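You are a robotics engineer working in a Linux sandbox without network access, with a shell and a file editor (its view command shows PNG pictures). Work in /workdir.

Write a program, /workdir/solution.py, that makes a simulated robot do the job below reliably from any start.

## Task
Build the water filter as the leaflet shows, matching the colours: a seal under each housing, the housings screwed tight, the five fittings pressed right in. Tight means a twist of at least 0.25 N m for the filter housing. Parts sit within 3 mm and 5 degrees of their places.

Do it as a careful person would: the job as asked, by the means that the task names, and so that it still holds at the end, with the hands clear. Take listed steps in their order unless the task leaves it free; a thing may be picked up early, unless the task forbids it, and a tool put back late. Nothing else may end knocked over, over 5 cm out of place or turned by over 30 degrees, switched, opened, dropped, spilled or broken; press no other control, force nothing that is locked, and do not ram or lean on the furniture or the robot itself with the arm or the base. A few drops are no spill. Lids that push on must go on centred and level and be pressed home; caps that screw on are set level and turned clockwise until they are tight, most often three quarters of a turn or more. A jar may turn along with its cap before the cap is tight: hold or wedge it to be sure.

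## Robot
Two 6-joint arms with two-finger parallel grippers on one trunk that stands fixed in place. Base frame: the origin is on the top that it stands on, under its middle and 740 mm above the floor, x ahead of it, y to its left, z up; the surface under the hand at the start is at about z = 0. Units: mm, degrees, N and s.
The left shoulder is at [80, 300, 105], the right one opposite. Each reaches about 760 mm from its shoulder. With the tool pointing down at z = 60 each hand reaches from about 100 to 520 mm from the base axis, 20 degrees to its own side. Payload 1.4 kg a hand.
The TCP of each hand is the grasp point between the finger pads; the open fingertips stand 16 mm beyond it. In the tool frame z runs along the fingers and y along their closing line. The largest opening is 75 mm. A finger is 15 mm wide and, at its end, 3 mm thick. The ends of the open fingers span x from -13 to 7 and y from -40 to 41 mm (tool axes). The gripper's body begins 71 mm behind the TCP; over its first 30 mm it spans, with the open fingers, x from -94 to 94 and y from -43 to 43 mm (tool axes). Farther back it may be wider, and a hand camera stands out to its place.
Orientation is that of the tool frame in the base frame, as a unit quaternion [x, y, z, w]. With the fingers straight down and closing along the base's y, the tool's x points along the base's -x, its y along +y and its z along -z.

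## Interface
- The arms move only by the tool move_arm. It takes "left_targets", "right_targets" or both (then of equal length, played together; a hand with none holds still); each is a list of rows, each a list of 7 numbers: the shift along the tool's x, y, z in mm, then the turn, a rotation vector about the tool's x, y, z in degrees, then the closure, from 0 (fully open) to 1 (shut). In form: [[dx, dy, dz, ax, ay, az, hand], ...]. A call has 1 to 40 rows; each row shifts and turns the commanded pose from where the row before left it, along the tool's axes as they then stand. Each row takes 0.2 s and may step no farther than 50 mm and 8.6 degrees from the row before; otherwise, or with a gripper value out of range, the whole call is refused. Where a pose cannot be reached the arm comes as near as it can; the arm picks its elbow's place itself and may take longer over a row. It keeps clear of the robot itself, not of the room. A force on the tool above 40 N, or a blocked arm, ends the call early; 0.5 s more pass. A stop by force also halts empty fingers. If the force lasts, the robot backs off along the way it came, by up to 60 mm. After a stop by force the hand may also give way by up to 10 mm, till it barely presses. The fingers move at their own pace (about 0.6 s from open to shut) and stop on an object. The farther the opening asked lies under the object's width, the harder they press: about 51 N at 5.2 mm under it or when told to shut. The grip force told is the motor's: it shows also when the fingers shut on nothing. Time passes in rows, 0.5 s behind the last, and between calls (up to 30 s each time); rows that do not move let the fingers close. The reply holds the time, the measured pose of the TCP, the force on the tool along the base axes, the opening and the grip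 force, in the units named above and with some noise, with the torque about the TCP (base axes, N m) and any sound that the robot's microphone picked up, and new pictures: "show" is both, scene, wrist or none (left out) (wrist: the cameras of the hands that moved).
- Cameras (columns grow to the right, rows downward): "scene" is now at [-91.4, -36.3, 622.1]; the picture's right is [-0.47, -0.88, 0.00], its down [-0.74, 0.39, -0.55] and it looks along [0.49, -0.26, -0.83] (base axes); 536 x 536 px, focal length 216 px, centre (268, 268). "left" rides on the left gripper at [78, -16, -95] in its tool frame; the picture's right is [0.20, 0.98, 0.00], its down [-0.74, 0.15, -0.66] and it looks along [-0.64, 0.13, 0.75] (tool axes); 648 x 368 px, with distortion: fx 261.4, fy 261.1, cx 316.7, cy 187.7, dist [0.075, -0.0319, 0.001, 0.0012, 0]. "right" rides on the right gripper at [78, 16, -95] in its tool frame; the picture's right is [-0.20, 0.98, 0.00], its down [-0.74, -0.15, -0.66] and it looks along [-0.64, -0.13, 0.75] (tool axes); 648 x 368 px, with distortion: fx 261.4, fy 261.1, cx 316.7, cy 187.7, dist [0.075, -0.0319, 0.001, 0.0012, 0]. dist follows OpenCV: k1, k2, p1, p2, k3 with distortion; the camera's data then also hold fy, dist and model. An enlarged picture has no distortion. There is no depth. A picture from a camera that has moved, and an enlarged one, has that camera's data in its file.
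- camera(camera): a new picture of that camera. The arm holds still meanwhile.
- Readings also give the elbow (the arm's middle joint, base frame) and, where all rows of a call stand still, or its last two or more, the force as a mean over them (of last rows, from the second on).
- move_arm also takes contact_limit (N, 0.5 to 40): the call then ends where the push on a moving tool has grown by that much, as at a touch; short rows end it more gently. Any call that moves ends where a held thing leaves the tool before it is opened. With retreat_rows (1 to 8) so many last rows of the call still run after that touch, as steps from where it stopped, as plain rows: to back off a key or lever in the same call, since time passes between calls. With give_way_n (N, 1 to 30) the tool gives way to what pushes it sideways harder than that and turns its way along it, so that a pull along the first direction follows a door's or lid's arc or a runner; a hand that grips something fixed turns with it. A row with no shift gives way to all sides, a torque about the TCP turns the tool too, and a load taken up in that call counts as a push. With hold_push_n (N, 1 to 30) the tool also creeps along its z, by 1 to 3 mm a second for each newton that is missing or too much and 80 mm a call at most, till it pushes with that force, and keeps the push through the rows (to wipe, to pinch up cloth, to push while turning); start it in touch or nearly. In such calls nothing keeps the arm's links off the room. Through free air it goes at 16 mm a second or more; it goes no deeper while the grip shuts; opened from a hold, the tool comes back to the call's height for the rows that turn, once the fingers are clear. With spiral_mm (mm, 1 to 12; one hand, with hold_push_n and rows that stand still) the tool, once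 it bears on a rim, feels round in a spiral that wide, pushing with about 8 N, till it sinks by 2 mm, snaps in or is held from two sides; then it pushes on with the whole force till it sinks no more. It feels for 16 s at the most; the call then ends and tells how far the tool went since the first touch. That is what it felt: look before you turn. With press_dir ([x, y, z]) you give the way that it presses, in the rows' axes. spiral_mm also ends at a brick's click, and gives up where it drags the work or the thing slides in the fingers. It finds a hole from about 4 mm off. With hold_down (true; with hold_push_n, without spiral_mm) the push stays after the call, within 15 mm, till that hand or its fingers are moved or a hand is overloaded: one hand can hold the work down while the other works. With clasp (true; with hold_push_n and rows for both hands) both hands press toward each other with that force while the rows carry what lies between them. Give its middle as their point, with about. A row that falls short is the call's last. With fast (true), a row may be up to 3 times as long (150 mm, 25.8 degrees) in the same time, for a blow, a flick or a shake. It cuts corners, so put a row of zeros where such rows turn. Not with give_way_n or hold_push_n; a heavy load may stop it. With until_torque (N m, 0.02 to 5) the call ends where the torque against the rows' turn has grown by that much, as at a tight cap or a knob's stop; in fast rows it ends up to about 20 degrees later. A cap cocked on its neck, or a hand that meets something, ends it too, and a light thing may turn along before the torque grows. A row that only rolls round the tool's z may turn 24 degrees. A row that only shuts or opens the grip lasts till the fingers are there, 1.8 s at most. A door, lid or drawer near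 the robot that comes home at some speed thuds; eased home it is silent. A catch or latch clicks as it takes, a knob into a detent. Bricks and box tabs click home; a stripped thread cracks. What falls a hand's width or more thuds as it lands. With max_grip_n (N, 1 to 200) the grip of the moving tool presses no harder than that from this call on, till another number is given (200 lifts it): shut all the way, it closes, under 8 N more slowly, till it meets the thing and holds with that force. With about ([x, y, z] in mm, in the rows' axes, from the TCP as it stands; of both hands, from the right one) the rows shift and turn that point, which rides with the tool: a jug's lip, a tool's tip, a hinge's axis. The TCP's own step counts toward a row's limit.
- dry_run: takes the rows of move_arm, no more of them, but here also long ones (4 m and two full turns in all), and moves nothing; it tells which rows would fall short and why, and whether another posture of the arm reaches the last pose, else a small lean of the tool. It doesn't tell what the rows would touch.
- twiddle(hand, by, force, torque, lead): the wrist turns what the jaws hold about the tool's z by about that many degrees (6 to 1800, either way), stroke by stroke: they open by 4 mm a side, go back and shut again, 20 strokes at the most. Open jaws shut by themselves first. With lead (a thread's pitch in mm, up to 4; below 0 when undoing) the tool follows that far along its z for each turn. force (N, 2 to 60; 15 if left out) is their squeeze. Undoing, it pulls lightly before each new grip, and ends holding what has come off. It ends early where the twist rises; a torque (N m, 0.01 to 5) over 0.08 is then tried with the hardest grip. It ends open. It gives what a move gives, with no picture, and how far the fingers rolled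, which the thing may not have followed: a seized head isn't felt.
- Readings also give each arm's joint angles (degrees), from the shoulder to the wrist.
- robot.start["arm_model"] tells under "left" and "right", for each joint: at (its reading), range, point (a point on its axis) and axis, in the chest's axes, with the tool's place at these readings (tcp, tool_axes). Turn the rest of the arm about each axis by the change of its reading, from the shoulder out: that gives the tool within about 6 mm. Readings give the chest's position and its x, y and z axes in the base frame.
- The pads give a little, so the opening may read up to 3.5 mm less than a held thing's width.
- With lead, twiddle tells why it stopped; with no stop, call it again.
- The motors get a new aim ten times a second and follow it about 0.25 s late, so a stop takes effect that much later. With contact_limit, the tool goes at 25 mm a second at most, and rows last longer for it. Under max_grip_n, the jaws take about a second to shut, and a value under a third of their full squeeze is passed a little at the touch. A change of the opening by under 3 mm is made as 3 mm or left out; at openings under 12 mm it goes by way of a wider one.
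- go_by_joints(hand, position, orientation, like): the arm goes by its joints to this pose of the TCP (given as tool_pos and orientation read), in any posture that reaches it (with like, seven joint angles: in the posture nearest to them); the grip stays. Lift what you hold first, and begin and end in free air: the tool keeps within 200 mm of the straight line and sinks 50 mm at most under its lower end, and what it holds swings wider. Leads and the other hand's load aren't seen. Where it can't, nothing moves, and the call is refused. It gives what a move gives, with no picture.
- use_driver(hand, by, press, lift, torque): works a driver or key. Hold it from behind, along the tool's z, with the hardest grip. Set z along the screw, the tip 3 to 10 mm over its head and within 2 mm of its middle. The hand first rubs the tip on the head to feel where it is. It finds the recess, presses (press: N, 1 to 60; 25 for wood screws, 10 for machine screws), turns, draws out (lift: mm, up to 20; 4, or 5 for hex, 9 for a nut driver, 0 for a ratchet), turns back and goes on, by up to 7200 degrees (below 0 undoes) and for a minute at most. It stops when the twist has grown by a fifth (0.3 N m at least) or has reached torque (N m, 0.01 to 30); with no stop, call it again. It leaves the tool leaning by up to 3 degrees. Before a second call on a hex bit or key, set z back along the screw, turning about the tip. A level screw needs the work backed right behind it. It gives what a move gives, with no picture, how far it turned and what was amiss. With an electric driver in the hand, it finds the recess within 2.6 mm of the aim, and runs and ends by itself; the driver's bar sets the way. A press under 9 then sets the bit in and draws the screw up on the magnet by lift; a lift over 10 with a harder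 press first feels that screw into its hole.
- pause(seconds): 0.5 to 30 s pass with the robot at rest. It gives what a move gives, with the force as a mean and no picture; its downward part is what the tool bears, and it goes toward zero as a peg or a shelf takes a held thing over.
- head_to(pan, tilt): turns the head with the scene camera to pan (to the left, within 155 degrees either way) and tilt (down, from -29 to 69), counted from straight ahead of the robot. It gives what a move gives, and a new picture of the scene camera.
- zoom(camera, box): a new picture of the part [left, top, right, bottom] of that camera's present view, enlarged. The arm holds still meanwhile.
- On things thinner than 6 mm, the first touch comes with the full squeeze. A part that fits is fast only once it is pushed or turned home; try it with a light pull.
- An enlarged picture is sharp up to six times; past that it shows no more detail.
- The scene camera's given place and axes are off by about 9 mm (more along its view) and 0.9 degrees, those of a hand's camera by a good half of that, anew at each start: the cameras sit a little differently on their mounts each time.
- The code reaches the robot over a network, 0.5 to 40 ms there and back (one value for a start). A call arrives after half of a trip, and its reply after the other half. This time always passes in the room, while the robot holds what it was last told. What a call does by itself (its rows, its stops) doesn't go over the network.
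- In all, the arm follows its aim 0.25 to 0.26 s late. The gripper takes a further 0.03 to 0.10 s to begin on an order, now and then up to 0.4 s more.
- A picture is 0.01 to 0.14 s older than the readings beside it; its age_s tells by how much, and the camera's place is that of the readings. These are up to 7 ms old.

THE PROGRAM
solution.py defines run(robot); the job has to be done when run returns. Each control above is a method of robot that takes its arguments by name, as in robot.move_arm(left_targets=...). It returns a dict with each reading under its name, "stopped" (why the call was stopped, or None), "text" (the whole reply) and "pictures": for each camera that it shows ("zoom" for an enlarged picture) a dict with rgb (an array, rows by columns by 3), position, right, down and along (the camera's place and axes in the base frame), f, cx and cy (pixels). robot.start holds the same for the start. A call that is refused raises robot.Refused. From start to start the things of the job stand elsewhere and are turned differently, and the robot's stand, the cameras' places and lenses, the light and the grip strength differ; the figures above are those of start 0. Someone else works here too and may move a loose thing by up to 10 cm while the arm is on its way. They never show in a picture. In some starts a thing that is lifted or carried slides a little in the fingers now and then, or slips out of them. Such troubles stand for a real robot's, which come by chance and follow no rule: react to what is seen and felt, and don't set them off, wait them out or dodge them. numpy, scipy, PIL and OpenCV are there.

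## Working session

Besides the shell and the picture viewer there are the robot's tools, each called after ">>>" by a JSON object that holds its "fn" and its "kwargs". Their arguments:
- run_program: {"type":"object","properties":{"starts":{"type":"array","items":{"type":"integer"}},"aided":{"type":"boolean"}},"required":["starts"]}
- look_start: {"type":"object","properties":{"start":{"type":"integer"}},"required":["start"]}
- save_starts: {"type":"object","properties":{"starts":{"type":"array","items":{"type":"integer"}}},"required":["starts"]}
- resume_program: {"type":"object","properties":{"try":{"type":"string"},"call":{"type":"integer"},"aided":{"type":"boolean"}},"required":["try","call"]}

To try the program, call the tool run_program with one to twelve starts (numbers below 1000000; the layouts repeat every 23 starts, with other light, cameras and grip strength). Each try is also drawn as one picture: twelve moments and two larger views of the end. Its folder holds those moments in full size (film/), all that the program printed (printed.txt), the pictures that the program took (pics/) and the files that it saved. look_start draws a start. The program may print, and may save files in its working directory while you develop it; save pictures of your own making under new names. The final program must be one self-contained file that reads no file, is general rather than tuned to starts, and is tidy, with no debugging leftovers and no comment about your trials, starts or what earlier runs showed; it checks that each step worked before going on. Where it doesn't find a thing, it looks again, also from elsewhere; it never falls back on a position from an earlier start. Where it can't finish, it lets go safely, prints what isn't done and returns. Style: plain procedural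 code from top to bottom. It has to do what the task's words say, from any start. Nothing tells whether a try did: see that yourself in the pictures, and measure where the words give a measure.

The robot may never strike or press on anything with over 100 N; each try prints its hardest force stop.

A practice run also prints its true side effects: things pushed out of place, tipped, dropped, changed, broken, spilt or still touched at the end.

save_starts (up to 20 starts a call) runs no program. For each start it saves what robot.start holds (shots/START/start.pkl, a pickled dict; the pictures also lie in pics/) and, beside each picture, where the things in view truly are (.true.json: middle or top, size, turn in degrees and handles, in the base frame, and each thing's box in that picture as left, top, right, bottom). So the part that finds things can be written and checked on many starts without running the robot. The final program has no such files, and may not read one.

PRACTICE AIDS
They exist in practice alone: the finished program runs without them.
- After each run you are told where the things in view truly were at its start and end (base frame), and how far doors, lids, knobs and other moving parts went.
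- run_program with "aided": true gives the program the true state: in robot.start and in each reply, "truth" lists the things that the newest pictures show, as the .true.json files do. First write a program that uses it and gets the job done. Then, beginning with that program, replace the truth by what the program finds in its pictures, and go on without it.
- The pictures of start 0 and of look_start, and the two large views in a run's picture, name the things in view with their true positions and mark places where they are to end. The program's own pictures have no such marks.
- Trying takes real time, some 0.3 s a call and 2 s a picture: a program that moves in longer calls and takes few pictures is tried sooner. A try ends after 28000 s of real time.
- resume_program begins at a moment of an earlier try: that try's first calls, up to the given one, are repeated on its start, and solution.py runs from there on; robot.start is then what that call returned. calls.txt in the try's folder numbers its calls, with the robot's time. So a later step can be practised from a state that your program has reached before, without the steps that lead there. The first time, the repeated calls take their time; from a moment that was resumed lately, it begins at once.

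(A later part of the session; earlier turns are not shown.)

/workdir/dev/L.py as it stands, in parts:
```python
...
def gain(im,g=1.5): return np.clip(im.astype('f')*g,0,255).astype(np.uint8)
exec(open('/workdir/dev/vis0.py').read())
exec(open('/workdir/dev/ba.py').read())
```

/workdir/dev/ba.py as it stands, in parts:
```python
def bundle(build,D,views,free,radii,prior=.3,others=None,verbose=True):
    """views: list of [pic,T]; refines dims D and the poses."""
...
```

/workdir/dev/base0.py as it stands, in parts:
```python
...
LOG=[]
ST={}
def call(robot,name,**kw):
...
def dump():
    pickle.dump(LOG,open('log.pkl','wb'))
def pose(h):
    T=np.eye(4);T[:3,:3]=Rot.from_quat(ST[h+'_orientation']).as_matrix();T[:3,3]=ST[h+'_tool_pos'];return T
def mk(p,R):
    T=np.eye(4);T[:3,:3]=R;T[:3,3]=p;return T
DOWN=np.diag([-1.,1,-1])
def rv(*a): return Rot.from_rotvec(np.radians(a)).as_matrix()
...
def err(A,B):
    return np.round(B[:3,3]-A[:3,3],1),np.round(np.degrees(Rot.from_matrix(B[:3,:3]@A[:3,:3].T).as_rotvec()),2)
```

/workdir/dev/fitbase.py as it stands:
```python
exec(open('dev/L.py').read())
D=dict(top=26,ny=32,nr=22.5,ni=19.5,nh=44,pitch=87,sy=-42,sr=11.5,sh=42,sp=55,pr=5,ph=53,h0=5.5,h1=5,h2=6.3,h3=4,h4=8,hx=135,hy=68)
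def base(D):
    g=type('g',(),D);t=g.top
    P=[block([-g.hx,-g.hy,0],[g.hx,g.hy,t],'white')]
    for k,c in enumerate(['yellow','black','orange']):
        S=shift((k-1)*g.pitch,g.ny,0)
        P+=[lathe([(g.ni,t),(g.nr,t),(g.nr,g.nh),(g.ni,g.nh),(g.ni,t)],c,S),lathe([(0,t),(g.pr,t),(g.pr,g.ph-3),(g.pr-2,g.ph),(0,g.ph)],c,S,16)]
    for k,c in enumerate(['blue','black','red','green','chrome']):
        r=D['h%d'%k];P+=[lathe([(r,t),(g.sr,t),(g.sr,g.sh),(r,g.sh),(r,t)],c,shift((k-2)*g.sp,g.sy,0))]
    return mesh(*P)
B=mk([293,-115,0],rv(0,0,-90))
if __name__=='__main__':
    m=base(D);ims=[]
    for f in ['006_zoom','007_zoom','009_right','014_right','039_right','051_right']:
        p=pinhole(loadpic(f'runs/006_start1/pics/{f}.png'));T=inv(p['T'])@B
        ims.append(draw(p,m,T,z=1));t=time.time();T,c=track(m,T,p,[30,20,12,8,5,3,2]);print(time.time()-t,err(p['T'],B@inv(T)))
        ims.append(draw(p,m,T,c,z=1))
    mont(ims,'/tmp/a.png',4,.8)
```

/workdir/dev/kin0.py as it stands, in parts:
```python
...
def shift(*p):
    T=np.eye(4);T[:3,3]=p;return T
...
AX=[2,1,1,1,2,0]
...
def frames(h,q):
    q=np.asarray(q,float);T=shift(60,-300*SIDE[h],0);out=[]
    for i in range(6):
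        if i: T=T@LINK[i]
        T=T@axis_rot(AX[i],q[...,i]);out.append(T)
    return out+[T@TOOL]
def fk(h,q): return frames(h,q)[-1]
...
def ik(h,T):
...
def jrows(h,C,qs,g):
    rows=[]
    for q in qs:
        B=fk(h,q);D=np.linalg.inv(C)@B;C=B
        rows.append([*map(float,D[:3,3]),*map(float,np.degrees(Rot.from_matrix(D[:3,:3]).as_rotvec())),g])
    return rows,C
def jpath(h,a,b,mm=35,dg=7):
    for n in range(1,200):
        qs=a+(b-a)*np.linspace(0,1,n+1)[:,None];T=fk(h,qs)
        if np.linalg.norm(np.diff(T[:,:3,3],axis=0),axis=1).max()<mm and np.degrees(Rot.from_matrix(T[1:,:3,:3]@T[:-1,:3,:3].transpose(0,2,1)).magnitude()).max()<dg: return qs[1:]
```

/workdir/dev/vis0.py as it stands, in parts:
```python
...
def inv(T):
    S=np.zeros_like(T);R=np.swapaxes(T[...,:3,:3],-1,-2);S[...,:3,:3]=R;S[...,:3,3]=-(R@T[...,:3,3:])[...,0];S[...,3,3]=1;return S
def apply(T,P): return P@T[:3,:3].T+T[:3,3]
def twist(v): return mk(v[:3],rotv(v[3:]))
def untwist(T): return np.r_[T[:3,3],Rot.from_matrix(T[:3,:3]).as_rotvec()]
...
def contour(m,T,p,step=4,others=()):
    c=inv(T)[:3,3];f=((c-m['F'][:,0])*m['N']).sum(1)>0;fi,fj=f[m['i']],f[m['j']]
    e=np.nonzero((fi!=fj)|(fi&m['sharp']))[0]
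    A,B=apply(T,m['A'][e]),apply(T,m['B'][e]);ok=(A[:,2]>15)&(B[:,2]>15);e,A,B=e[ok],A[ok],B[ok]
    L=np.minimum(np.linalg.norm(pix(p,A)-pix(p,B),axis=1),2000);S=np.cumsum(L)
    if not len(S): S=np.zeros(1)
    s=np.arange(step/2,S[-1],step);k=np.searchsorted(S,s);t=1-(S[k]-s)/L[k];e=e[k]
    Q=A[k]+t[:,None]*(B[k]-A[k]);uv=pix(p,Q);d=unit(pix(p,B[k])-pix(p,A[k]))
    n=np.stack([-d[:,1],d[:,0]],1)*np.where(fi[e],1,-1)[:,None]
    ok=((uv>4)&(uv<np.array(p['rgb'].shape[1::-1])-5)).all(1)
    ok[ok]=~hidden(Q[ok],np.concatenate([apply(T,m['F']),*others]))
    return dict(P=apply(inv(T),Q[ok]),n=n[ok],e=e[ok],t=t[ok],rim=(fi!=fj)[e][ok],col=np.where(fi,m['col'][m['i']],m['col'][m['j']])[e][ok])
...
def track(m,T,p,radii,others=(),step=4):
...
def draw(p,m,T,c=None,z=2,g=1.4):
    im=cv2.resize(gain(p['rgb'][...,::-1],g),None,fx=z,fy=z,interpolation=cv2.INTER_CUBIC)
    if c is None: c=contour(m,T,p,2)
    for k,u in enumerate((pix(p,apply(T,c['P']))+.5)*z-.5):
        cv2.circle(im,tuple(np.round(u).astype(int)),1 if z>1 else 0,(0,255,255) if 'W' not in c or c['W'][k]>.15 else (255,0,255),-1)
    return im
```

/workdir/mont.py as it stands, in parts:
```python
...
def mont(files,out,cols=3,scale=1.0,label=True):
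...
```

View /tmp/a.png

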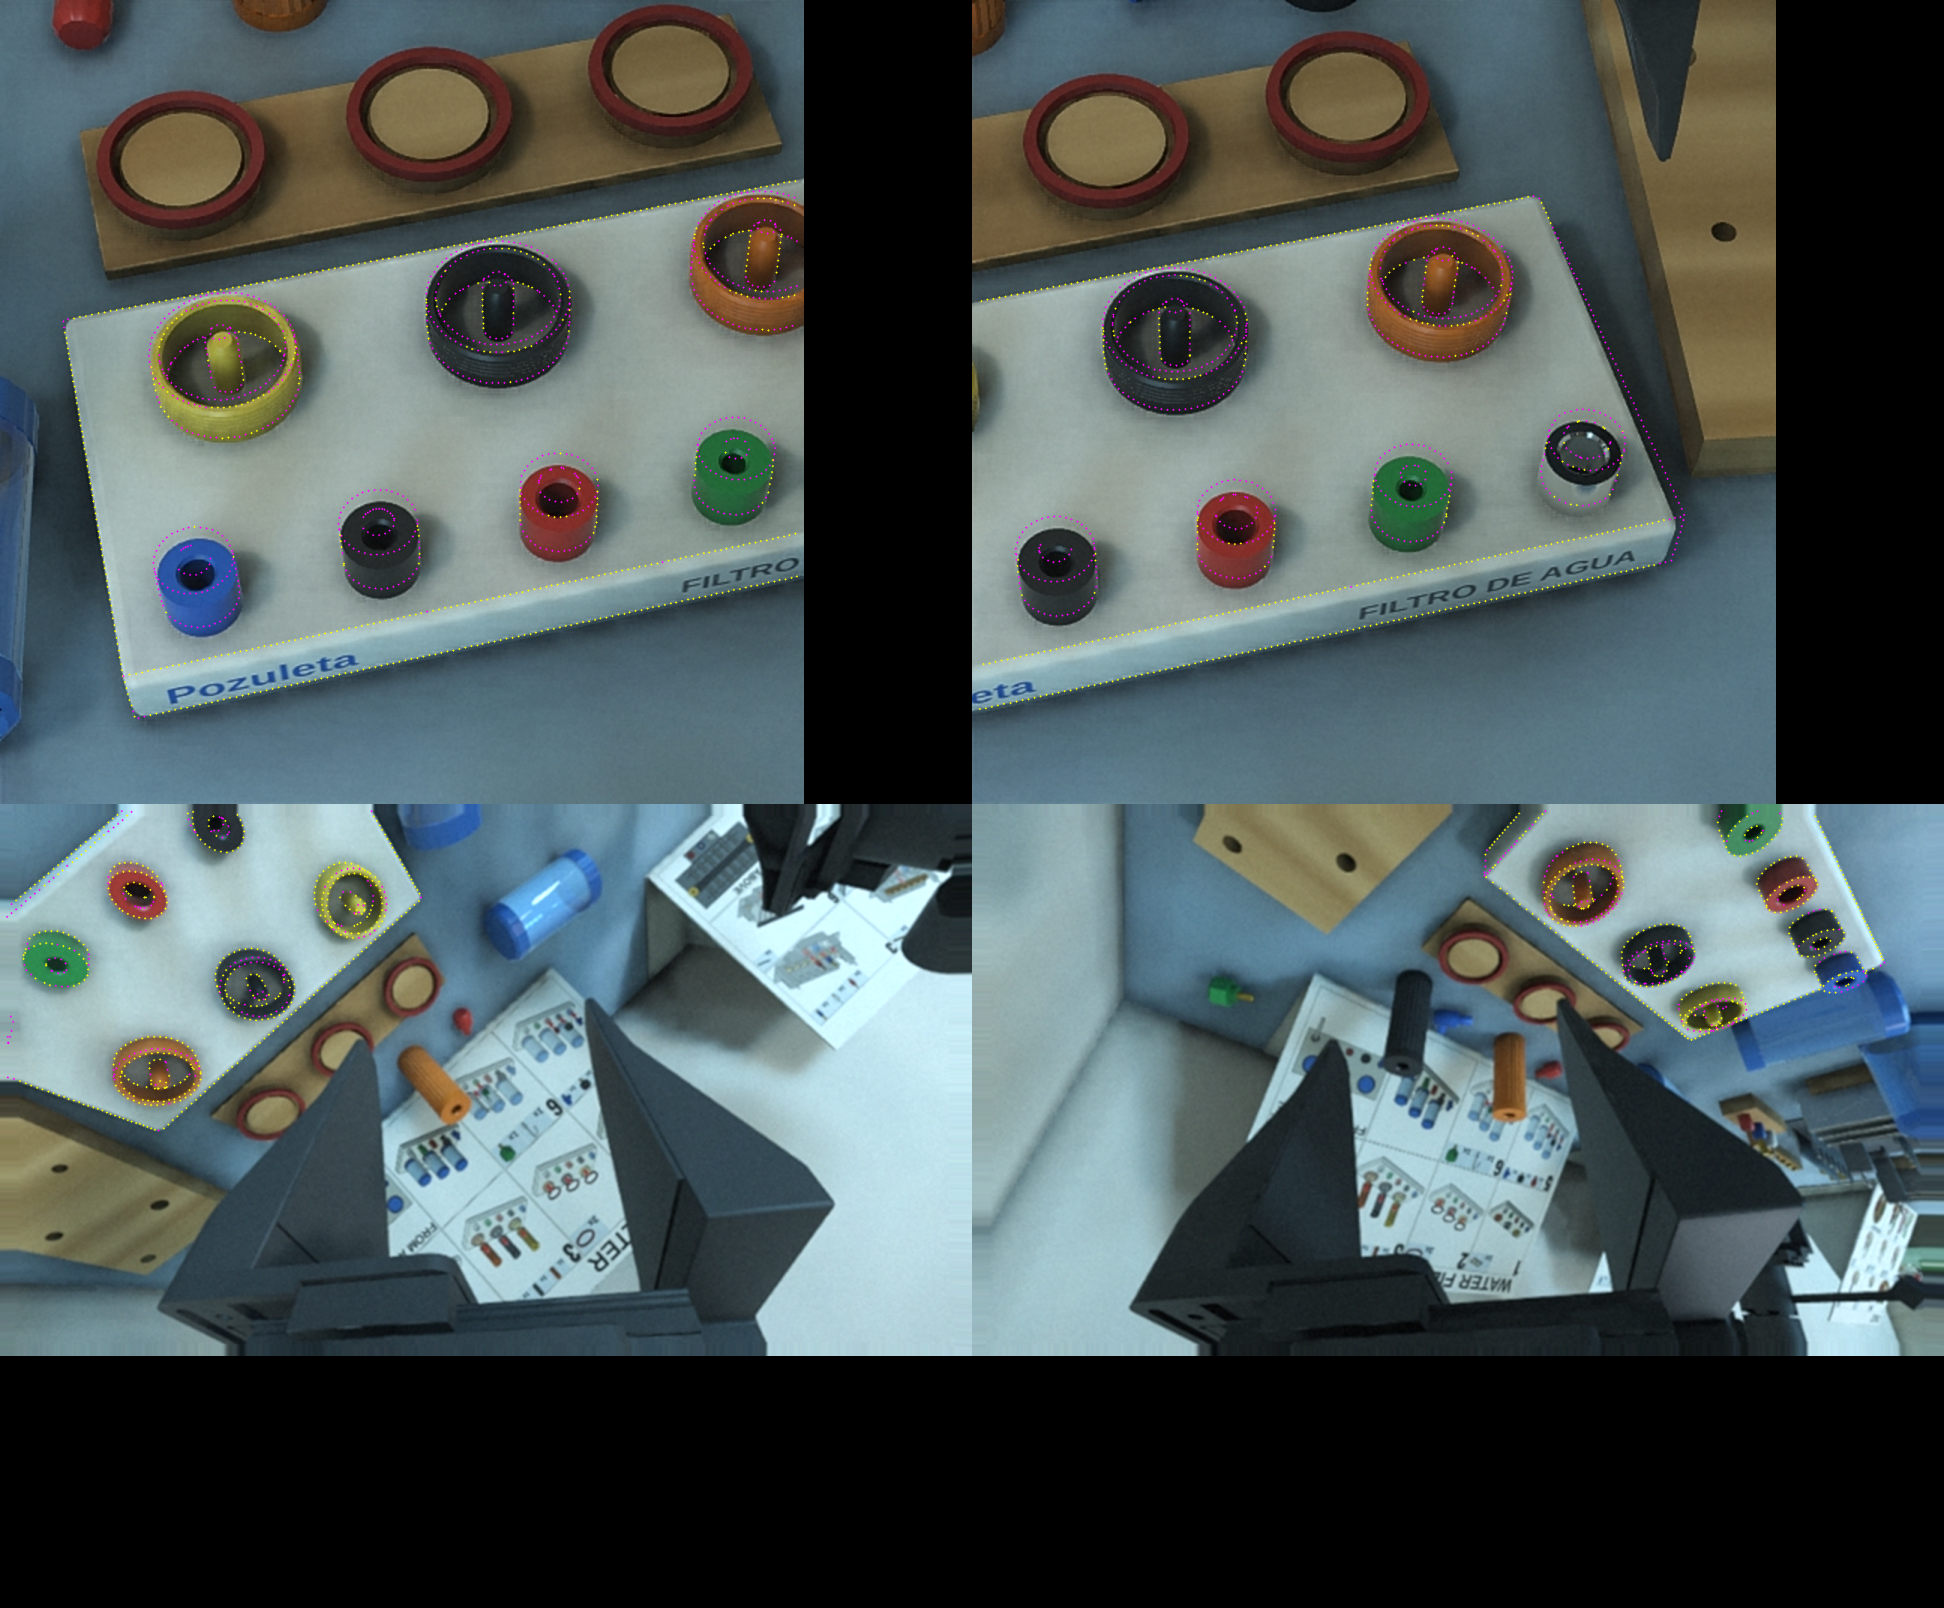

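```bash
cd /workdir; python3 - <<'E'
s=open('dev/vis0.py').read()
s=s.replace("e=np.nonzero((fi!=fj)|(fi&m['sharp']))[0]","e=np.nonzero(((fi!=fj)|(fi&m['sharp']))&(m['col'][m['i']]!='plain'))[0]")
open('dev/vis0.py','w').write(s)
s=open('dev/fitbase.py').read()
s=s.replace("'white')]","'plain')]")
open('dev/fitbase.py','w').write(s)
E
cat > /tmp/t.py <<'E'
__name__='x'
exec(open('dev/fitbase.py').read())
D0,V0=pickle.load(open('/tmp/bv.pkl','rb'));D.update(D0)
D.update(top=30,sh=48,nh=45.5,ph=53,sy=-45.5,ny=30.5,pitch=87,sp=54)
m=base(D);V=[]
for p,T in V0:
    T=T@shift(0,0,-5);best=None
    for T0 in (T,inv(p['T'])@B):
        T1,c=track(m,T0,p,[24,16,12,8,5,3,2,2])
        if c is not None and (best is None or c['W'].mean()>best[0]): best=(c['W'].mean(),T1)
    if best[0]>.25: V.append([p,best[1]])
print(len(V))
bundle(base,D,V,[k for k in D if k not in('hx','hy','top','pitch','ny')],[4,3,3,3,2,2,2,2,1.5,1.5,1.5])
pickle.dump((D,V),open('/tmp/bv2.pkl','wb'))
m=base(D)
for p,T in V: print(p['file'][-14:],round(track(m,T,p,[2])[1]['W'].mean(),2),*err(p['T'],B@inv(T)))
mont([draw(p,m,T,track(m,T,p,[2])[1]) for p,T in [V[k] for k in (0,1)]],'/tmp/a.png',2,.7)
E
python3 /tmp/t.py
```

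```text
34
4 0.36 0.56 nr=22.64 ni=19.58 nh=45.21 sy=-45.43 sr=11.42 sh=47.77 sp=53.97 pr=4.91 ph=53.25 h0=5.00 h1=4.59 h2=5.99 h3=3.74 h4=6.98
3 0.33 0.51 nr=22.66 ni=19.53 nh=45.01 sy=-45.42 sr=11.41 sh=47.76 sp=53.97 pr=4.92 ph=53.25 h0=5.00 h1=4.58 h2=5.97 h3=3.72 h4=6.95
3 0.32 0.51 nr=22.68 ni=19.51 nh=44.93 sy=-45.42 sr=11.41 sh=47.75 sp=53.97 pr=4.92 ph=53.25 h0=4.98 h1=4.55 h2=5.97 h3=3.68 h4=6.94
3 0.32 0.51 nr=22.68 ni=19.50 nh=44.88 sy=-45.41 sr=11.41 sh=47.74 sp=53.96 pr=4.93 ph=53.24 h0=4.98 h1=4.56 h2=5.95 h3=3.69 h4=6.89
2 0.31 0.42 nr=22.70 ni=19.48 nh=44.83 sy=-45.42 sr=11.42 sh=47.79 sp=53.96 pr=4.93 ph=53.21 h0=4.97 h1=4.58 h2=5.97 h3=3.69 h4=6.92
2 0.31 0.42 nr=22.71 ni=19.47 nh=44.79 sy=-45.42 sr=11.42 sh=47.79 sp=53.96 pr=4.93 ph=53.20 h0=4.97 h1=4.58 h2=5.97 h3=3.68 h4=6.90
2 0.31 0.42 nr=22.71 ni=19.47 nh=44.78 sy=-45.42 sr=11.42 sh=47.79 sp=53.96 pr=4.93 ph=53.18 h0=5.02 h1=4.59 h2=5.97 h3=3.69 h4=6.89
2 0.31 0.42 nr=22.71 ni=19.47 nh=44.78 sy=-45.43 sr=11.42 sh=47.80 sp=53.96 pr=4.93 ph=53.17 h0=5.03 h1=4.61 h2=5.96 h3=3.71 h4=6.87
1.5 0.31 0.42 nr=22.72 ni=19.47 nh=44.77 sy=-45.43 sr=11.42 sh=47.80 sp=53.95 pr=4.94 ph=53.15 h0=5.04 h1=4.62 h2=5.97 h3=3.73 h4=6.87
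1.5 0.31 0.42 nr=22.72 ni=19.46 nh=44.76 sy=-45.43 sr=11.42 sh=47.81 sp=53.95 pr=4.94 ph=53.15 h0=5.04 h1=4.62 h2=5.99 h3=3.76 h4=6.88
1.5 0.31 0.42 nr=22.72 ni=19.46 nh=44.76 sy=-45.43 sr=11.42 sh=47.82 sp=53.95 pr=4.94 ph=53.15 h0=5.04 h1=4.64 h2=6.00 h3=3.77 h4=6.86
s/006_zoom.png 0.54 [2.7 0.7 0.4] [-0.19 -0.46 -0.49]
s/007_zoom.png 0.52 [ 2.1  0.7 -0.3] [-0.2  -0.54 -0.5 ]
/010_right.png 0.4 [ 6.7 -3.3 -1.4] [-1.2   1.6  -1.25]
/014_right.png 0.5 [ 4.  -1.1  0.4] [-1.49  0.31 -1.45]
/016_right.png 0.4 [ 5.6 -2.7 -2.4] [-0.85  1.79 -1.06]
/020_right.png 0.36 [-5.1 -0.4 -2.4] [ 0.26  0.26 -0.81]
/022_right.png 0.41 [ 7.2 -2.6 -1.3] [-1.3   1.63 -1.26]
/027_right.png 0.37 [-2.1  1.9 -0.1] [-0.54 -0.21 -0.9 ]
/029_right.png 0.45 [-1.1  3.6  4.9] [-0.9   0.09 -1.27]
/032_right.png 0.39 [ 7.6 -0.6 -2.6] [-1.39  2.03 -0.09]
/033_right.png 0.45 [ 3.2 -2.5 -0.2] [ 0.15  1.37 -1.07]
/035_right.png 0.36 [ 7.8 -2.4 -0.9] [-1.38  1.73 -1.54]
/036_right.png 0.38 [ 7.8 -5.3 -0.5] [ 0.53  2.26 -0.92]
/039_right.png 0.44 [0.2 2.5 2.3] [-0.81 -1.37 -1.24]
/040_right.png 0.42 [3.2 3.2 1.1] [-1.41 -1.21 -0.97]
/045_right.png 0.43 [-2.3  3.   1.2] [-0.16 -0.64 -1.27]
/046_right.png 0.47 [ 4.3 -3.9  1.2] [-0.77 -0.4  -1.45]
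/048_right.png 0.45 [ 1.3 -4.8  2.1] [-0.66 -0.03 -1.38]
/051_right.png 0.46 [ 5.5 -2.2 -0.6] [-1.42  0.67 -1.38]
/057_right.png 0.43 [ 5.4 -2.4 -3.7] [-1.33  1.93 -0.39]
/058_right.png 0.38 [ 7.7 -2.5 -0.9] [-1.39  1.67 -1.51]
/062_right.png 0.43 [8.  0.5 0.6] [-2.13  1.03 -1.43]
/063_right.png 0.46 [-1.2  3.8  4.5] [-0.71  0.11 -1.28]
/067_right.png 0.41 [1.6 3.1 2.2] [-0.96 -1.12 -1.17]
/069_right.png 0.47 [ 2.7 -4.   0.4] [-0.96  0.05 -1.09]
/073_right.png 0.37 [-3.4 -0.6  2.3] [-0.58 -0.65 -0.79]
/075_right.png 0.41 [-4.  -2.5 -1. ] [ 0.05 -0.48 -0.78]
s/083_left.png 0.4 [-7.3  1.1 -6.3] [-0.13 -1.53 -3.04]
s/087_left.png 0.35 [ 3.6 -8.3  0.5] [ 1.74 -2.02 -3.25]
s/091_left.png 0.35 [ -3.4   0.5 -11.6] [ 2.94 -1.81 -2.22]
s/092_left.png 0.43 [-6.6 -1.1 -4.7] [ 0.22 -3.23 -1.31]
s/093_left.png 0.45 [-5.7  1.9 -7.2] [ 0.11 -2.94 -1.92]
s/097_left.png 0.43 [ 5.1 -2.7 -4.1] [ 1.57  0.38 -3.05]
s/098_left.png 0.38 [ 2.5 -3.2 -7.6] [-1.48 -0.99 -2.65]
```

View /tmp/a.png

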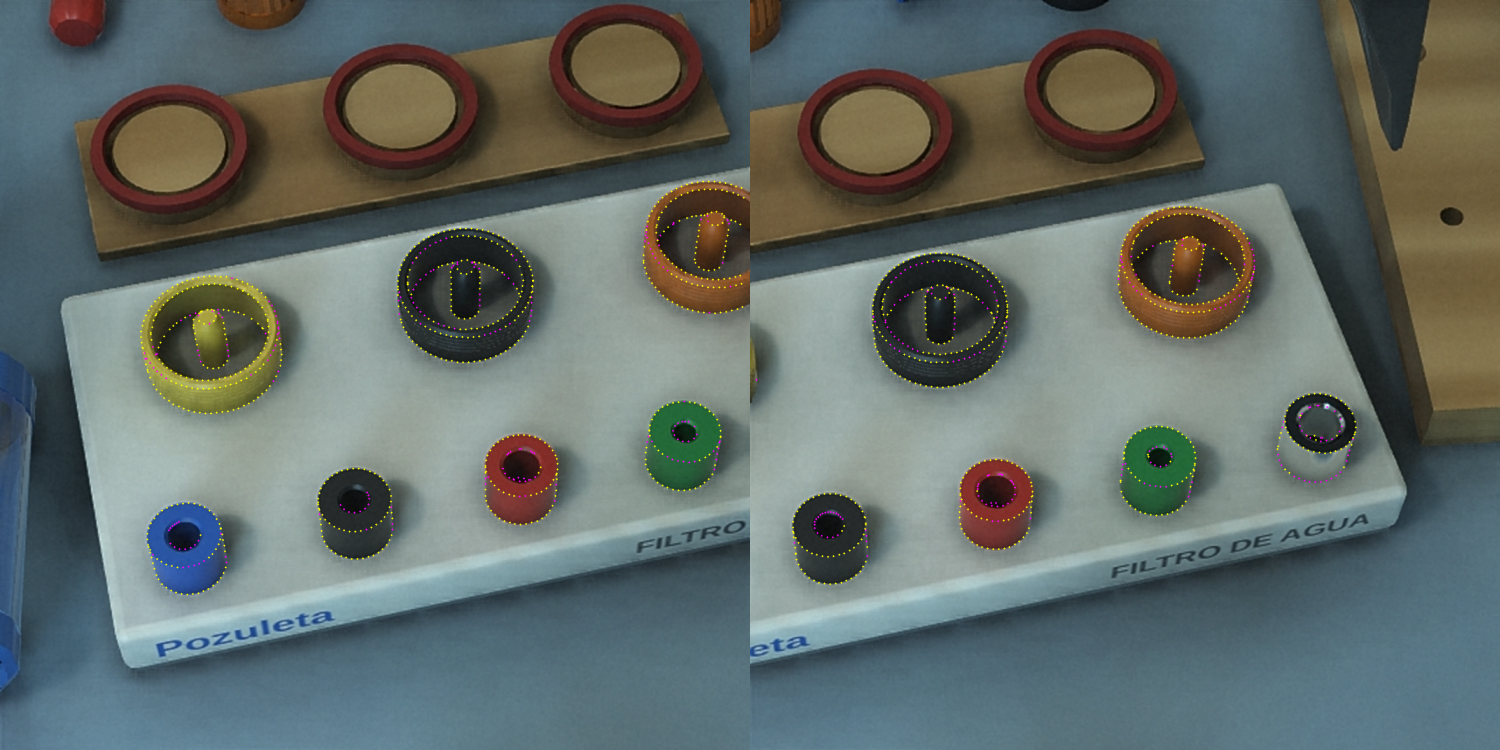

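```bash
cd /workdir; cat > /tmp/t.py <<'E'
__name__='x'
exec(open('dev/fitbase.py').read())
from scipy.optimize import least_squares
D,V=pickle.load(open('/tmp/bv2.pkl','rb'));m=base(D)
L=pickle.load(open('runs/006_start1/log.pkl','rb'))
MASS=[(1,1.5,[0,0,130]),(2,1.0,[120,0,50]),(3,.45,[50,0,30]),(4,.4,[20,0,0]),(5,.7,[80,0,-20])]
def grav(h,q):
    F=frames(h,q);t=np.zeros(6)
    for k,ms,c in MASS:
        P=apply(F[k],np.array(c,float))
        for i in range(k+1): t[i]+=np.cross(P-F[i][:3,3],[0,0,-9.81e-3*ms])@F[i][:3,AX[i]]
    return t
for h in ['right']:
  O=[]
  for p,T in V:
    if h not in p['file']: continue
    k=[i for i,l in enumerate(L) if h in l[2]['pictures'] and np.allclose(l[2]['pictures'][h]['position'],p['position'])][0]
    ST.update(L[k][2]);Tt=pose(h);E=inv(Tt)@p['T']
    ST.update(L[k-1][2]);q0=ik(h,pose(h))[0]
    T,c=track(m,T,p,[2,1.5]);J=jac(p,T,c['P'],c['n']);H=(J.T*c['W'])@J/.5**2/4
    O.append([p,T,E,q0,np.linalg.cholesky(H).T])
  E=np.mean([o[2] for o in O],0);E[:3,:3]=Rot.from_matrix(E[:3,:3]).as_matrix();print(np.round(E,4))
  for o in O:
    q=ik(h,o[0]['T']@inv(E))[0];o+=[q,grav(h,q),np.sign(q-o[3])]
  def pred(x,o):
    q,t,s=o[5:8]
    return fk(h,q+x[12:18]+x[18:24]*t+x[24:30]*s+x[30:36]*np.tanh(t/.05)+x[36:42]*q)@E@twist(x[6:12])
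  for name,use in [('none',[]),('off',[2]),('off+comp',[2,3]),('off+comp+dir',[2,3,4]),('off+comp+gsign',[2,3,5]),('off+comp+gain',[2,3,6]),('all',[2,3,4,5,6])]:
    sig=np.r_[[1,1,.3,.002,.002,.01],[4,4,4,.01,.01,.01],[.03]*6,[.005,.005,.005,.02,.05,.05],[.01]*12,[.02]*6]
    for k in range(2,7):
        if k not in use: sig[6*k:6*k+6]=1e-7
    def res(y):
        x=y*sig;Bx=B@twist(x[:6])
        return np.r_[np.concatenate([o[4]@untwist(inv(o[1])@inv(pred(x,o))@Bx) for o in O]),y]
    s=least_squares(res,np.zeros(42),loss='soft_l1');x=s.x*sig
    e=np.array([untwist(inv(pred(x,o)@inv(E))@B@twist(x[:6])@inv(o[1])@inv(E)) for o in O])
    print(name,round(s.cost,1),'tool err med',np.median(abs(e[:,:3]),0),np.degrees(np.median(abs(e[:,3:]),0)))
    print('  base',x[:3],np.degrees(x[3:6]),'eye',x[6:9],np.degrees(x[9:12]))
    for k in use: print('  ',k,np.degrees(x[6*k:6*k+6]))
  print(np.c_[e[:,:3],np.degrees(e[:,3:]),[o[6] for o in O]])
E
python3 /tmp/t.py
```

```text
Traceback (most recent call last):
  File "/tmp/t.py", line 17, in <module>
    k=[i for i,l in enumerate(L) if h in l[2]['pictures'] and np.allclose(l[2]['pictures'][h]['position'],p['position'])][0]
                                         ~~~~^^^^^^^^^^^^
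KeyError: 'pictures'
```

```bash
cd /workdir; sed -i "s/if h in l\[2\]\['pictures'\]/if h in l[2].get('pictures',{})/" /tmp/t.py; cp /tmp/t.py dev/armfit.py; python3 /tmp/t.py
```

```text
[[ -0.2   -0.74  -0.64  78.21]
 [  0.98  -0.15  -0.13  16.47]
 [ -0.    -0.66   0.75 -95.04]
 [  0.     0.     0.     1.  ]]
none 910.3 tool err med [1.92 0.84 2.57] [0.54 0.16 0.24]
  base [-6.68 -1.16  0.34] [0.28 1.03 0.73] eye [ 0.47  3.18 -0.45] [-0.39 -0.61  0.17]
off 326.0 tool err med [0.67 0.62 0.57] [0.16 0.14 0.14]
  base [ 0.59 -3.94  2.62] [-0.25  0.19 -0.44] eye [ 0.97  5.85 -0.73] [-0.39 -0.26 -0.11]
   2 [-0.07 -0.05  0.01  0.88 -0.99  1.24]
off+comp 226.8 tool err med [0.42 0.63 0.32] [0.16 0.1  0.14]
  base [ 0.64 -3.83 -0.6 ] [-0.36  0.07 -0.37] eye [1.19 4.75 0.79] [-0.25 -0.26 -0.12]
   2 [-0.01 -0.41  0.36  0.31 -1.06  1.22]
   3 [-0.    0.06  0.01  0.48  0.63  0.62]
off+comp+dir 100.3 tool err med [0.4  0.49 0.45] [0.16 0.09 0.11]
  base [ 0.65 -3.62 -0.42] [-0.47  0.11 -0.33] eye [0.97 4.26 0.6 ] [-0.28 -0.27 -0.12]
   2 [-0.1  -0.19 -0.36  0.51 -1.    1.16]
   3 [-0.    0.05  0.1   0.38  0.88  0.76]
   4 [-0.15 -0.05 -0.01 -0.01 -0.04 -0.04]
off+comp+gsign 219.7 tool err med [0.44 0.63 0.27] [0.17 0.12 0.11]
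  base [ 0.7  -4.22 -0.73] [-0.39  0.06 -0.31] eye [1.16 4.97 0.45] [-0.23 -0.26 -0.11]
   2 [ 0.02 -0.42  0.55  0.   -1.05  1.2 ]
   3 [ 0.    0.05 -0.02  0.46  0.71 -0.03]
   5 [ 0.    0.09  0.06  0.27 -0.03  0.06]
off+comp+gain 214.8 tool err med [0.42 0.63 0.34] [0.17 0.08 0.12]
  base [ 0.65 -3.79 -0.84] [-0.35  0.11 -0.35] eye [1.06 4.67 0.37] [-0.27 -0.25 -0.11]
   2 [-0.02  0.82 -0.06 -0.1  -1.04  1.22]
   3 [ 0.   -0.17  0.11  0.55  0.96  2.19]
   6 [-0.04  1.8   0.02  0.19  0.21  0.09]
all 76.2 tool err med [0.35 0.52 0.28] [0.15 0.07 0.11]
  base [ 0.67 -4.09 -0.16] [-0.43  0.11 -0.32] eye [0.87 4.69 0.24] [-0.25 -0.26 -0.1 ]
   2 [-0.12  0.79  0.06  0.17 -1.01  1.19]
   3 [-0.   -0.18  0.05  0.33  0.79  2.2 ]
   4 [-0.16 -0.01  0.   -0.01 -0.06 -0.02]
   5 [ 0.    0.11  0.01  0.42  0.09 -0.23]
   6 [ 0.1   1.48 -0.08 -0.1   0.19 -0.06]
[[-0.14  1.45 -0.24  0.34  0.04  0.22  0.    0.55  5.74  0.98 -0.36 -0.09]
 [-0.    0.11 -0.14 -0.01  0.01  0.01  0.    4.69  5.68  0.92 -0.22 -0.08]
 [-0.1   0.87  1.06  0.3   0.12  0.06  0.    2.66  5.6   0.83 -0.4  -0.08]
 [ 0.39  0.47  0.22  0.12 -0.22  0.13  0.    1.97  5.96  1.29  0.2   0.1 ]
 [-0.12  1.85  0.23  0.45 -0.02  0.18  0.    0.61  5.75  1.   -0.35 -0.09]
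 [-0.58 -0.62  1.29 -0.26 -0.07 -0.17  0.    6.45  5.15  0.51  0.38  0.05]
 [ 0.35  0.45 -0.97  0.28 -0.07 -0.07  0.    3.81  5.43  0.61 -0.01  0.02]
 [-0.42  1.21  1.53  0.37  0.02  0.14  0.    5.68  5.09  0.04 -0.58 -0.07]
 [ 1.53  1.2  -0.49  0.04 -0.12 -0.19  0.   -1.43  5.59  1.03 -0.34 -0.12]
 [-0.71  0.61  0.78  0.39  0.04  0.27  0.    3.24  5.86  0.83 -0.41 -0.09]
 [-3.   -0.99  0.28 -0.08  0.49  0.77  0.    3.74  6.03  1.01 -0.37 -0.13]
 [ 0.08  0.21 -0.05  0.14 -0.04  0.11  0.    4.14  5.15  0.1   0.13  0.02]
 [-0.25  0.15  0.43  0.11 -0.06  0.1   0.    5.17  5.06  0.12  0.    0.  ]
 [ 0.32  0.52 -0.29  0.11 -0.09  0.03  0.   -0.22  5.06  1.    0.26  0.09]
 [ 0.06  0.13 -0.13 -0.   -0.03  0.02  0.    5.13  5.93  0.93  0.17 -0.06]
 [-1.65  0.35 -1.3  -0.23  0.17  0.31  0.    8.09  5.48  1.01  0.03 -0.08]
 [-0.66 -0.27 -0.2  -0.07  0.12  0.06  0.    7.29  4.88  0.89 -0.17 -0.07]
 [ 0.5   1.39  0.16  0.28 -0.12  0.02  0.    3.    5.22  0.17 -0.53 -0.03]
 [-0.5   0.78  0.49  0.28 -0.    0.17  0.    3.34  5.83  0.8  -0.42 -0.09]
 [-0.51  1.43  0.54  0.35  0.17  0.14  0.    4.71  5.08  0.4  -0.38 -0.07]
 [ 0.4   0.6  -0.55  0.2  -0.12 -0.02  0.    3.8   5.44  0.61 -0.02  0.02]
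 [ 0.03  0.18 -0.02  0.15 -0.06  0.04  0.    5.09  5.16  0.14  0.14  0.03]
 [-0.24  0.13  0.26  0.1   0.14 -0.01  0.    4.98  5.8   0.86  0.08 -0.06]
 [ 0.28 -0.26  0.2  -0.12 -0.15 -0.11  0.    3.84  5.32  0.23  0.31 -0.01]
 [-0.07  0.13 -0.23  0.06 -0.02  0.02  0.    1.68  5.76  0.74  0.43  0.05]]
```

```bash
cd /workdir; cat dev/base0.py dev/kin0.py - > solution.py <<'E'
HULL=np.array([[x,y,z,1] for x,y,z in [(-13,-43,16),(7,43,16),(-13,43,16),(7,-43,16)]+[(x,y,z) for x in(-94,94) for y in(-50,50) for z in(-71,-130)]])
def safe(h,q,zmin=160):
    F=frames(h,q);P=(F[-1]@HULL.T)[...,:3,:]
    bad=(P[:,2].min(1)<zmin)|(P[:,0].max(1)>520)|(P[:,1].min(1)<-420)|(P[:,0].min(1)<80)|(P[:,1].max(1)>150)|(F[2][:,1,3]<-360)
    return ~bad
def zoomat(robot,p,P,half):
    Q=np.array(P)-p['position'];d=Q@p['along'];u=Q@p['right']/d*p['f']+p['cx'];v=Q@p['down']/d*p['f']+p['cy'];r=max(half*p['f']/d,44.7)
    u=np.clip(u,r,536-r);v=np.clip(v,r,536-r)
    return call(robot,'zoom',camera='scene',box=[float(u-r),float(v-r),float(u+r),float(v+r)])
def run(robot):
    ST.update(robot.start); LOG.append(('start',{},{k:v for k,v in robot.start.items() if k!='pictures'},0))
    rng=np.random.default_rng(0);h='right';sc=robot.start['pictures']['scene']
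    C=pose(h);q=ik(h,C)[0]
    def go(b,g=0,**kw):
        nonlocal C,q
        qs=jpath(h,q,b)
        rows,C=jrows(h,C,qs,g);q=b;rows+=[[0]*6+[g]]*3
        for k in range(0,len(rows),40):
            r=call(robot,'move_arm',**{h+'_targets':rows[k:k+40]},**(kw if k+40>=len(rows) else {}))
        print(r['time_s'],r['stopped'],*err(C,pose(h)),np.round(np.degrees(q)),r['right_opening'],round(LOG[-1][3],2))
    go(ik(h,mk(C[:3,3]+[-10,0,100],rv(0,-30,0)@DOWN))[0])
    home=q.copy()
    b=np.radians(rng.uniform([-20,-40,-70,-60,-85,-115],[80,50,60,85,85,115],(400000,6)));b=b[safe(h,b)]
    T=fk(h,b);c=(T@[0,0,-50,1])[:,:3];d=c-sc['position'];dist=np.linalg.norm(d,axis=1);d/=dist[:,None]
    ok=(d@sc['along']>.8)&(dist>350)&(c[:,1]>-200)
    for k,s in [(0,1),(0,-1),(1,1),(1,-1),(2,-1)]:
        o=np.argsort(-(s*(T[:,:3,k]*d).sum(1)-2*~ok))
        for i in o[:300]:
            if safe(h,jpath(h,q,b[i])).all(): break
        print(k,s,s*T[i,:3,k]@d[i])
        for g in (0,1):
            go(b[i],g,show='both')
            if g==0: zoomat(robot,sc,(pose(h)@[0,0,-90,1])[:3],150)
            zoomat(robot,sc,(pose(h)@[0,0,-40,1])[:3],80)
    go(home,0.5,show='wrist')
    call(robot,'zoom',camera='right',box=[180,80,450,234])
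    go(np.radians([0,-60,-20,60,0,0]),show='both')
    for P in [(620,-350,10),(480,-400,10),(350,-400,10),(240,-350,70),(100,-400,0),(515,-120,20),(449,120,28),(281,70,28),(237,186,53),(80,-90,48),(500,0,0)]:
        zoomat(robot,sc,P,50)
    go(home)
    dump()
E
```

```text
(no output)
```

>>> {"fn": "run_program", "kwargs": {"starts": [1]}}

```text
start 1: the program ran to its end; ended at 50 s after 41 calls; force stops 0; side effects: wf spout is still touched; picture: runs/007_start1/film.png
truly, at the start (base frame, mm): filter base middle [293.0, -115.0, 27.0], turned -90.0 degrees; seal ring middle [426.0, -28.0, 19.0], turned 90.0 degrees; sediment cartridge middle [80.0, -90.0, 48.0], turned 79.0 degrees; seal ring middle [426.0, -115.0, 19.0], turned 90.0 degrees; carbon cartridge middle [501.0, -214.0, 48.0], turned 77.0 degrees; seal ring middle [426.0, -202.0, 19.0], turned 90.0 degrees; resin cartridge middle [510.0, -76.0, 48.0], turned 26.0 degrees; filter housing middle [281.0, 70.0, 28.0], turned 170.0 degrees; filter housing middle [237.0, 186.0, 53.0], turned 96.0 degrees; filter housing middle [449.0, 120.0, 28.0], turned -97.0 degrees; inlet elbow middle [519.0, -154.0, 8.0], turned 31.0 degrees; drain bung middle [514.0, -5.0, 11.0], turned -12.0 degrees; tap knob middle [623.0, -351.0, 15.0], turned 110.0 degrees; swan spout middle [242.0, -347.0, 75.0], turned -99.0 degrees; pilot nozzle middle [398.0, 300.0, 38.0], turned 90.0 degrees; flame probe middle [398.0, 258.0, 38.0], turned 90.0 degrees
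truly, at the end (base frame, mm): filter base middle [293.0, -115.0, 27.0], turned -90.0 degrees; seal ring middle [426.0, -28.0, 19.0], turned 90.0 degrees; sediment cartridge middle [80.0, -90.0, 48.0], turned 79.0 degrees; seal ring middle [426.0, -115.0, 19.0], turned 90.0 degrees; carbon cartridge middle [501.0, -214.0, 48.0], turned 77.0 degrees; seal ring middle [426.0, -202.0, 19.0], turned 90.0 degrees; resin cartridge middle [510.0, -76.0, 48.0], turned 26.0 degrees; filter housing middle [281.0, 70.0, 28.0], turned 170.0 degrees; filter housing middle [237.0, 186.0, 53.0], turned 96.0 degrees; filter housing middle [449.0, 120.0, 28.0], turned -97.0 degrees; inlet elbow middle [519.0, -154.0, 8.0], turned 31.0 degrees; drain bung middle [514.0, -5.0, 11.0], turned -12.0 degrees; tap knob middle [623.0, -351.0, 15.0], turned 110.0 degrees; swan spout middle [240.0, -356.0, 75.0], turned -99.0 degrees; pilot nozzle middle [398.0, 300.0, 38.0], turned 90.0 degrees; flame probe middle [398.0, 258.0, 38.0], turned 90.0 degrees
2.1 None [-1.7 -0.6 -0.4] [0.22 0.93 0.06] [  1. -21.  10.  71.  -1.   1.] 74.9 1.03
0 1 0.9998804617864909
9.2 None [ 1.3 -2.9 -0.1] [-0.47  0.44 -0.75] [  40.   25.  -46.   65.   63. -102.] 74.9 4.05
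11.0 None [ 2.3 -0.6 -0.6] [ 0.05  0.02 -0.19] [  40.   25.  -46.   65.   63. -102.] 0.0 1.33
0 -1 0.9999639814008536
18.2 None [ 0.2  0.8 -0.6] [-0.03  0.44  0.19] [  1. -39.  43.  32.  70.  98.] 74.9 3.91
19.9 None [ 0.9 -0.  -0.3] [-0.02 -0.11  0.22] [  1. -39.  43.  32.  70.  98.] 0.0 1.29
1 1 0.9568910724322685
23.3 None [-2.3 -2.   3.5] [ 0.48 -0.76 -0.05] [ 12.  16.  -1.  77.  69. 113.] 74.9 2.11
25.1 None [-1.7 -1.7  3.5] [ 0.35 -0.25 -0.19] [ 12.  16.  -1.  77.  69. 113.] 0.0 1.29
1 -1 0.999971108610604
31.5 None [ 1.4  1.  -2.5] [0.1  1.31 0.95] [  3. -18.  30. -45.  55.  54.] 74.9 3.31
33.3 None [-0.6 -0.1  0.1] [-0.08  0.06  0.71] [  3. -18.  30. -45.  55.  54.] 0.0 1.23
2 -1 0.5528607995546507
36.3 None [ 5.4 -0.9 -4.2] [-0.51  1.64 -0.55] [ 27. -27.  25. -39.  85.  29.] 74.6 2.03
38.1 None [ 4.  -0.7 -3. ] [-0.05  0.72 -0.37] [ 27. -27.  25. -39.  85.  29.] 0.0 1.31
43.4 None [-0.5  1.5 -0.7] [ 0.6  -0.38  0.4 ] [  1. -21.  10.  71.  -1.   1.] 37.9 2.8
45.8 None [144.3  -0.5 -96. ] [ 1.06 31.77  0.1 ] [  0. -60. -20.  60.   0.   0.] 74.9 1.58
50.0 None [ -37.9    3.1 -159.4] [ 0.39 29.54  0.34] [  1. -21.  10.  71.  -1.   1.] 74.9 2.37
```

```bash
cd /workdir; ls runs; cat runs/007*/printed.txt; ls runs/007*/pics/*.png | xargs -n1 basename | tr '\n' ' '
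```

```text
002_start1
004_start1
005_start1
006_start1
007_start1
2.1 None [-1.7 -0.6 -0.4] [0.22 0.93 0.06] [  1. -21.  10.  71.  -1.   1.] 74.9 1.03
0 1 0.9998804617864909
9.2 None [ 1.3 -2.9 -0.1] [-0.47  0.44 -0.75] [  40.   25.  -46.   65.   63. -102.] 74.9 4.05
11.0 None [ 2.3 -0.6 -0.6] [ 0.05  0.02 -0.19] [  40.   25.  -46.   65.   63. -102.] 0.0 1.33
0 -1 0.9999639814008536
18.2 None [ 0.2  0.8 -0.6] [-0.03  0.44  0.19] [  1. -39.  43.  32.  70.  98.] 74.9 3.91
19.9 None [ 0.9 -0.  -0.3] [-0.02 -0.11  0.22] [  1. -39.  43.  32.  70.  98.] 0.0 1.29
1 1 0.9568910724322685
23.3 None [-2.3 -2.   3.5] [ 0.48 -0.76 -0.05] [ 12.  16.  -1.  77.  69. 113.] 74.9 2.11
25.1 None [-1.7 -1.7  3.5] [ 0.35 -0.25 -0.19] [ 12.  16.  -1.  77.  69. 113.] 0.0 1.29
1 -1 0.999971108610604
31.5 None [ 1.4  1.  -2.5] [0.1  1.31 0.95] [  3. -18.  30. -45.  55.  54.] 74.9 3.31
33.3 None [-0.6 -0.1  0.1] [-0.08  0.06  0.71] [  3. -18.  30. -45.  55.  54.] 0.0 1.23
2 -1 0.5528607995546507
36.3 None [ 5.4 -0.9 -4.2] [-0.51  1.64 -0.55] [ 27. -27.  25. -39.  85.  29.] 74.6 2.03
38.1 None [ 4.  -0.7 -3. ] [-0.05  0.72 -0.37] [ 27. -27.  25. -39.  85.  29.] 0.0 1.31
43.4 None [-0.5  1.5 -0.7] [ 0.6  -0.38  0.4 ] [  1. -21.  10.  71.  -1.   1.] 37.9 2.8
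45.8 None [144.3  -0.5 -96. ] [ 1.06 31.77  0.1 ] [  0. -60. -20.  60.   0.   0.] 74.9 1.58
50.0 None [ -37.9    3.1 -159.4] [ 0.39 29.54  0.34] [  1. -21.  10.  71.  -1.   1.] 74.9 2.37
000_left.png 000_right.png 000_scene.png 002_right.png 002_scene.png 003_zoom.png 004_zoom.png 005_right.png 005_scene.png 006_zoom.png 007_right.png 007_scene.png 008_zoom.png 009_zoom.png 010_right.png 010_scene.png 011_zoom.png 012_right.png 012_scene.png 013_zoom.png 014_zoom.png 015_right.png 015_scene.png 016_zoom.png 017_right.png 017_scene.png 018_zoom.png 019_zoom.png 020_right.png 020_scene.png 021_zoom.png 022_right.png 022_scene.png 023_zoom.png 024_zoom.png 025_right.png 025_scene.png 026_zoom.png 027_right.png 029_zoom.png 030_right.png 030_scene.png 031_zoom.png 032_zoom.png 033_zoom.png 034_zoom.png 035_zoom.png 036_zoom.png 037_zoom.png 038_zoom.png 039_zoom.png 040_zoom.png 041_zoom.png 
```

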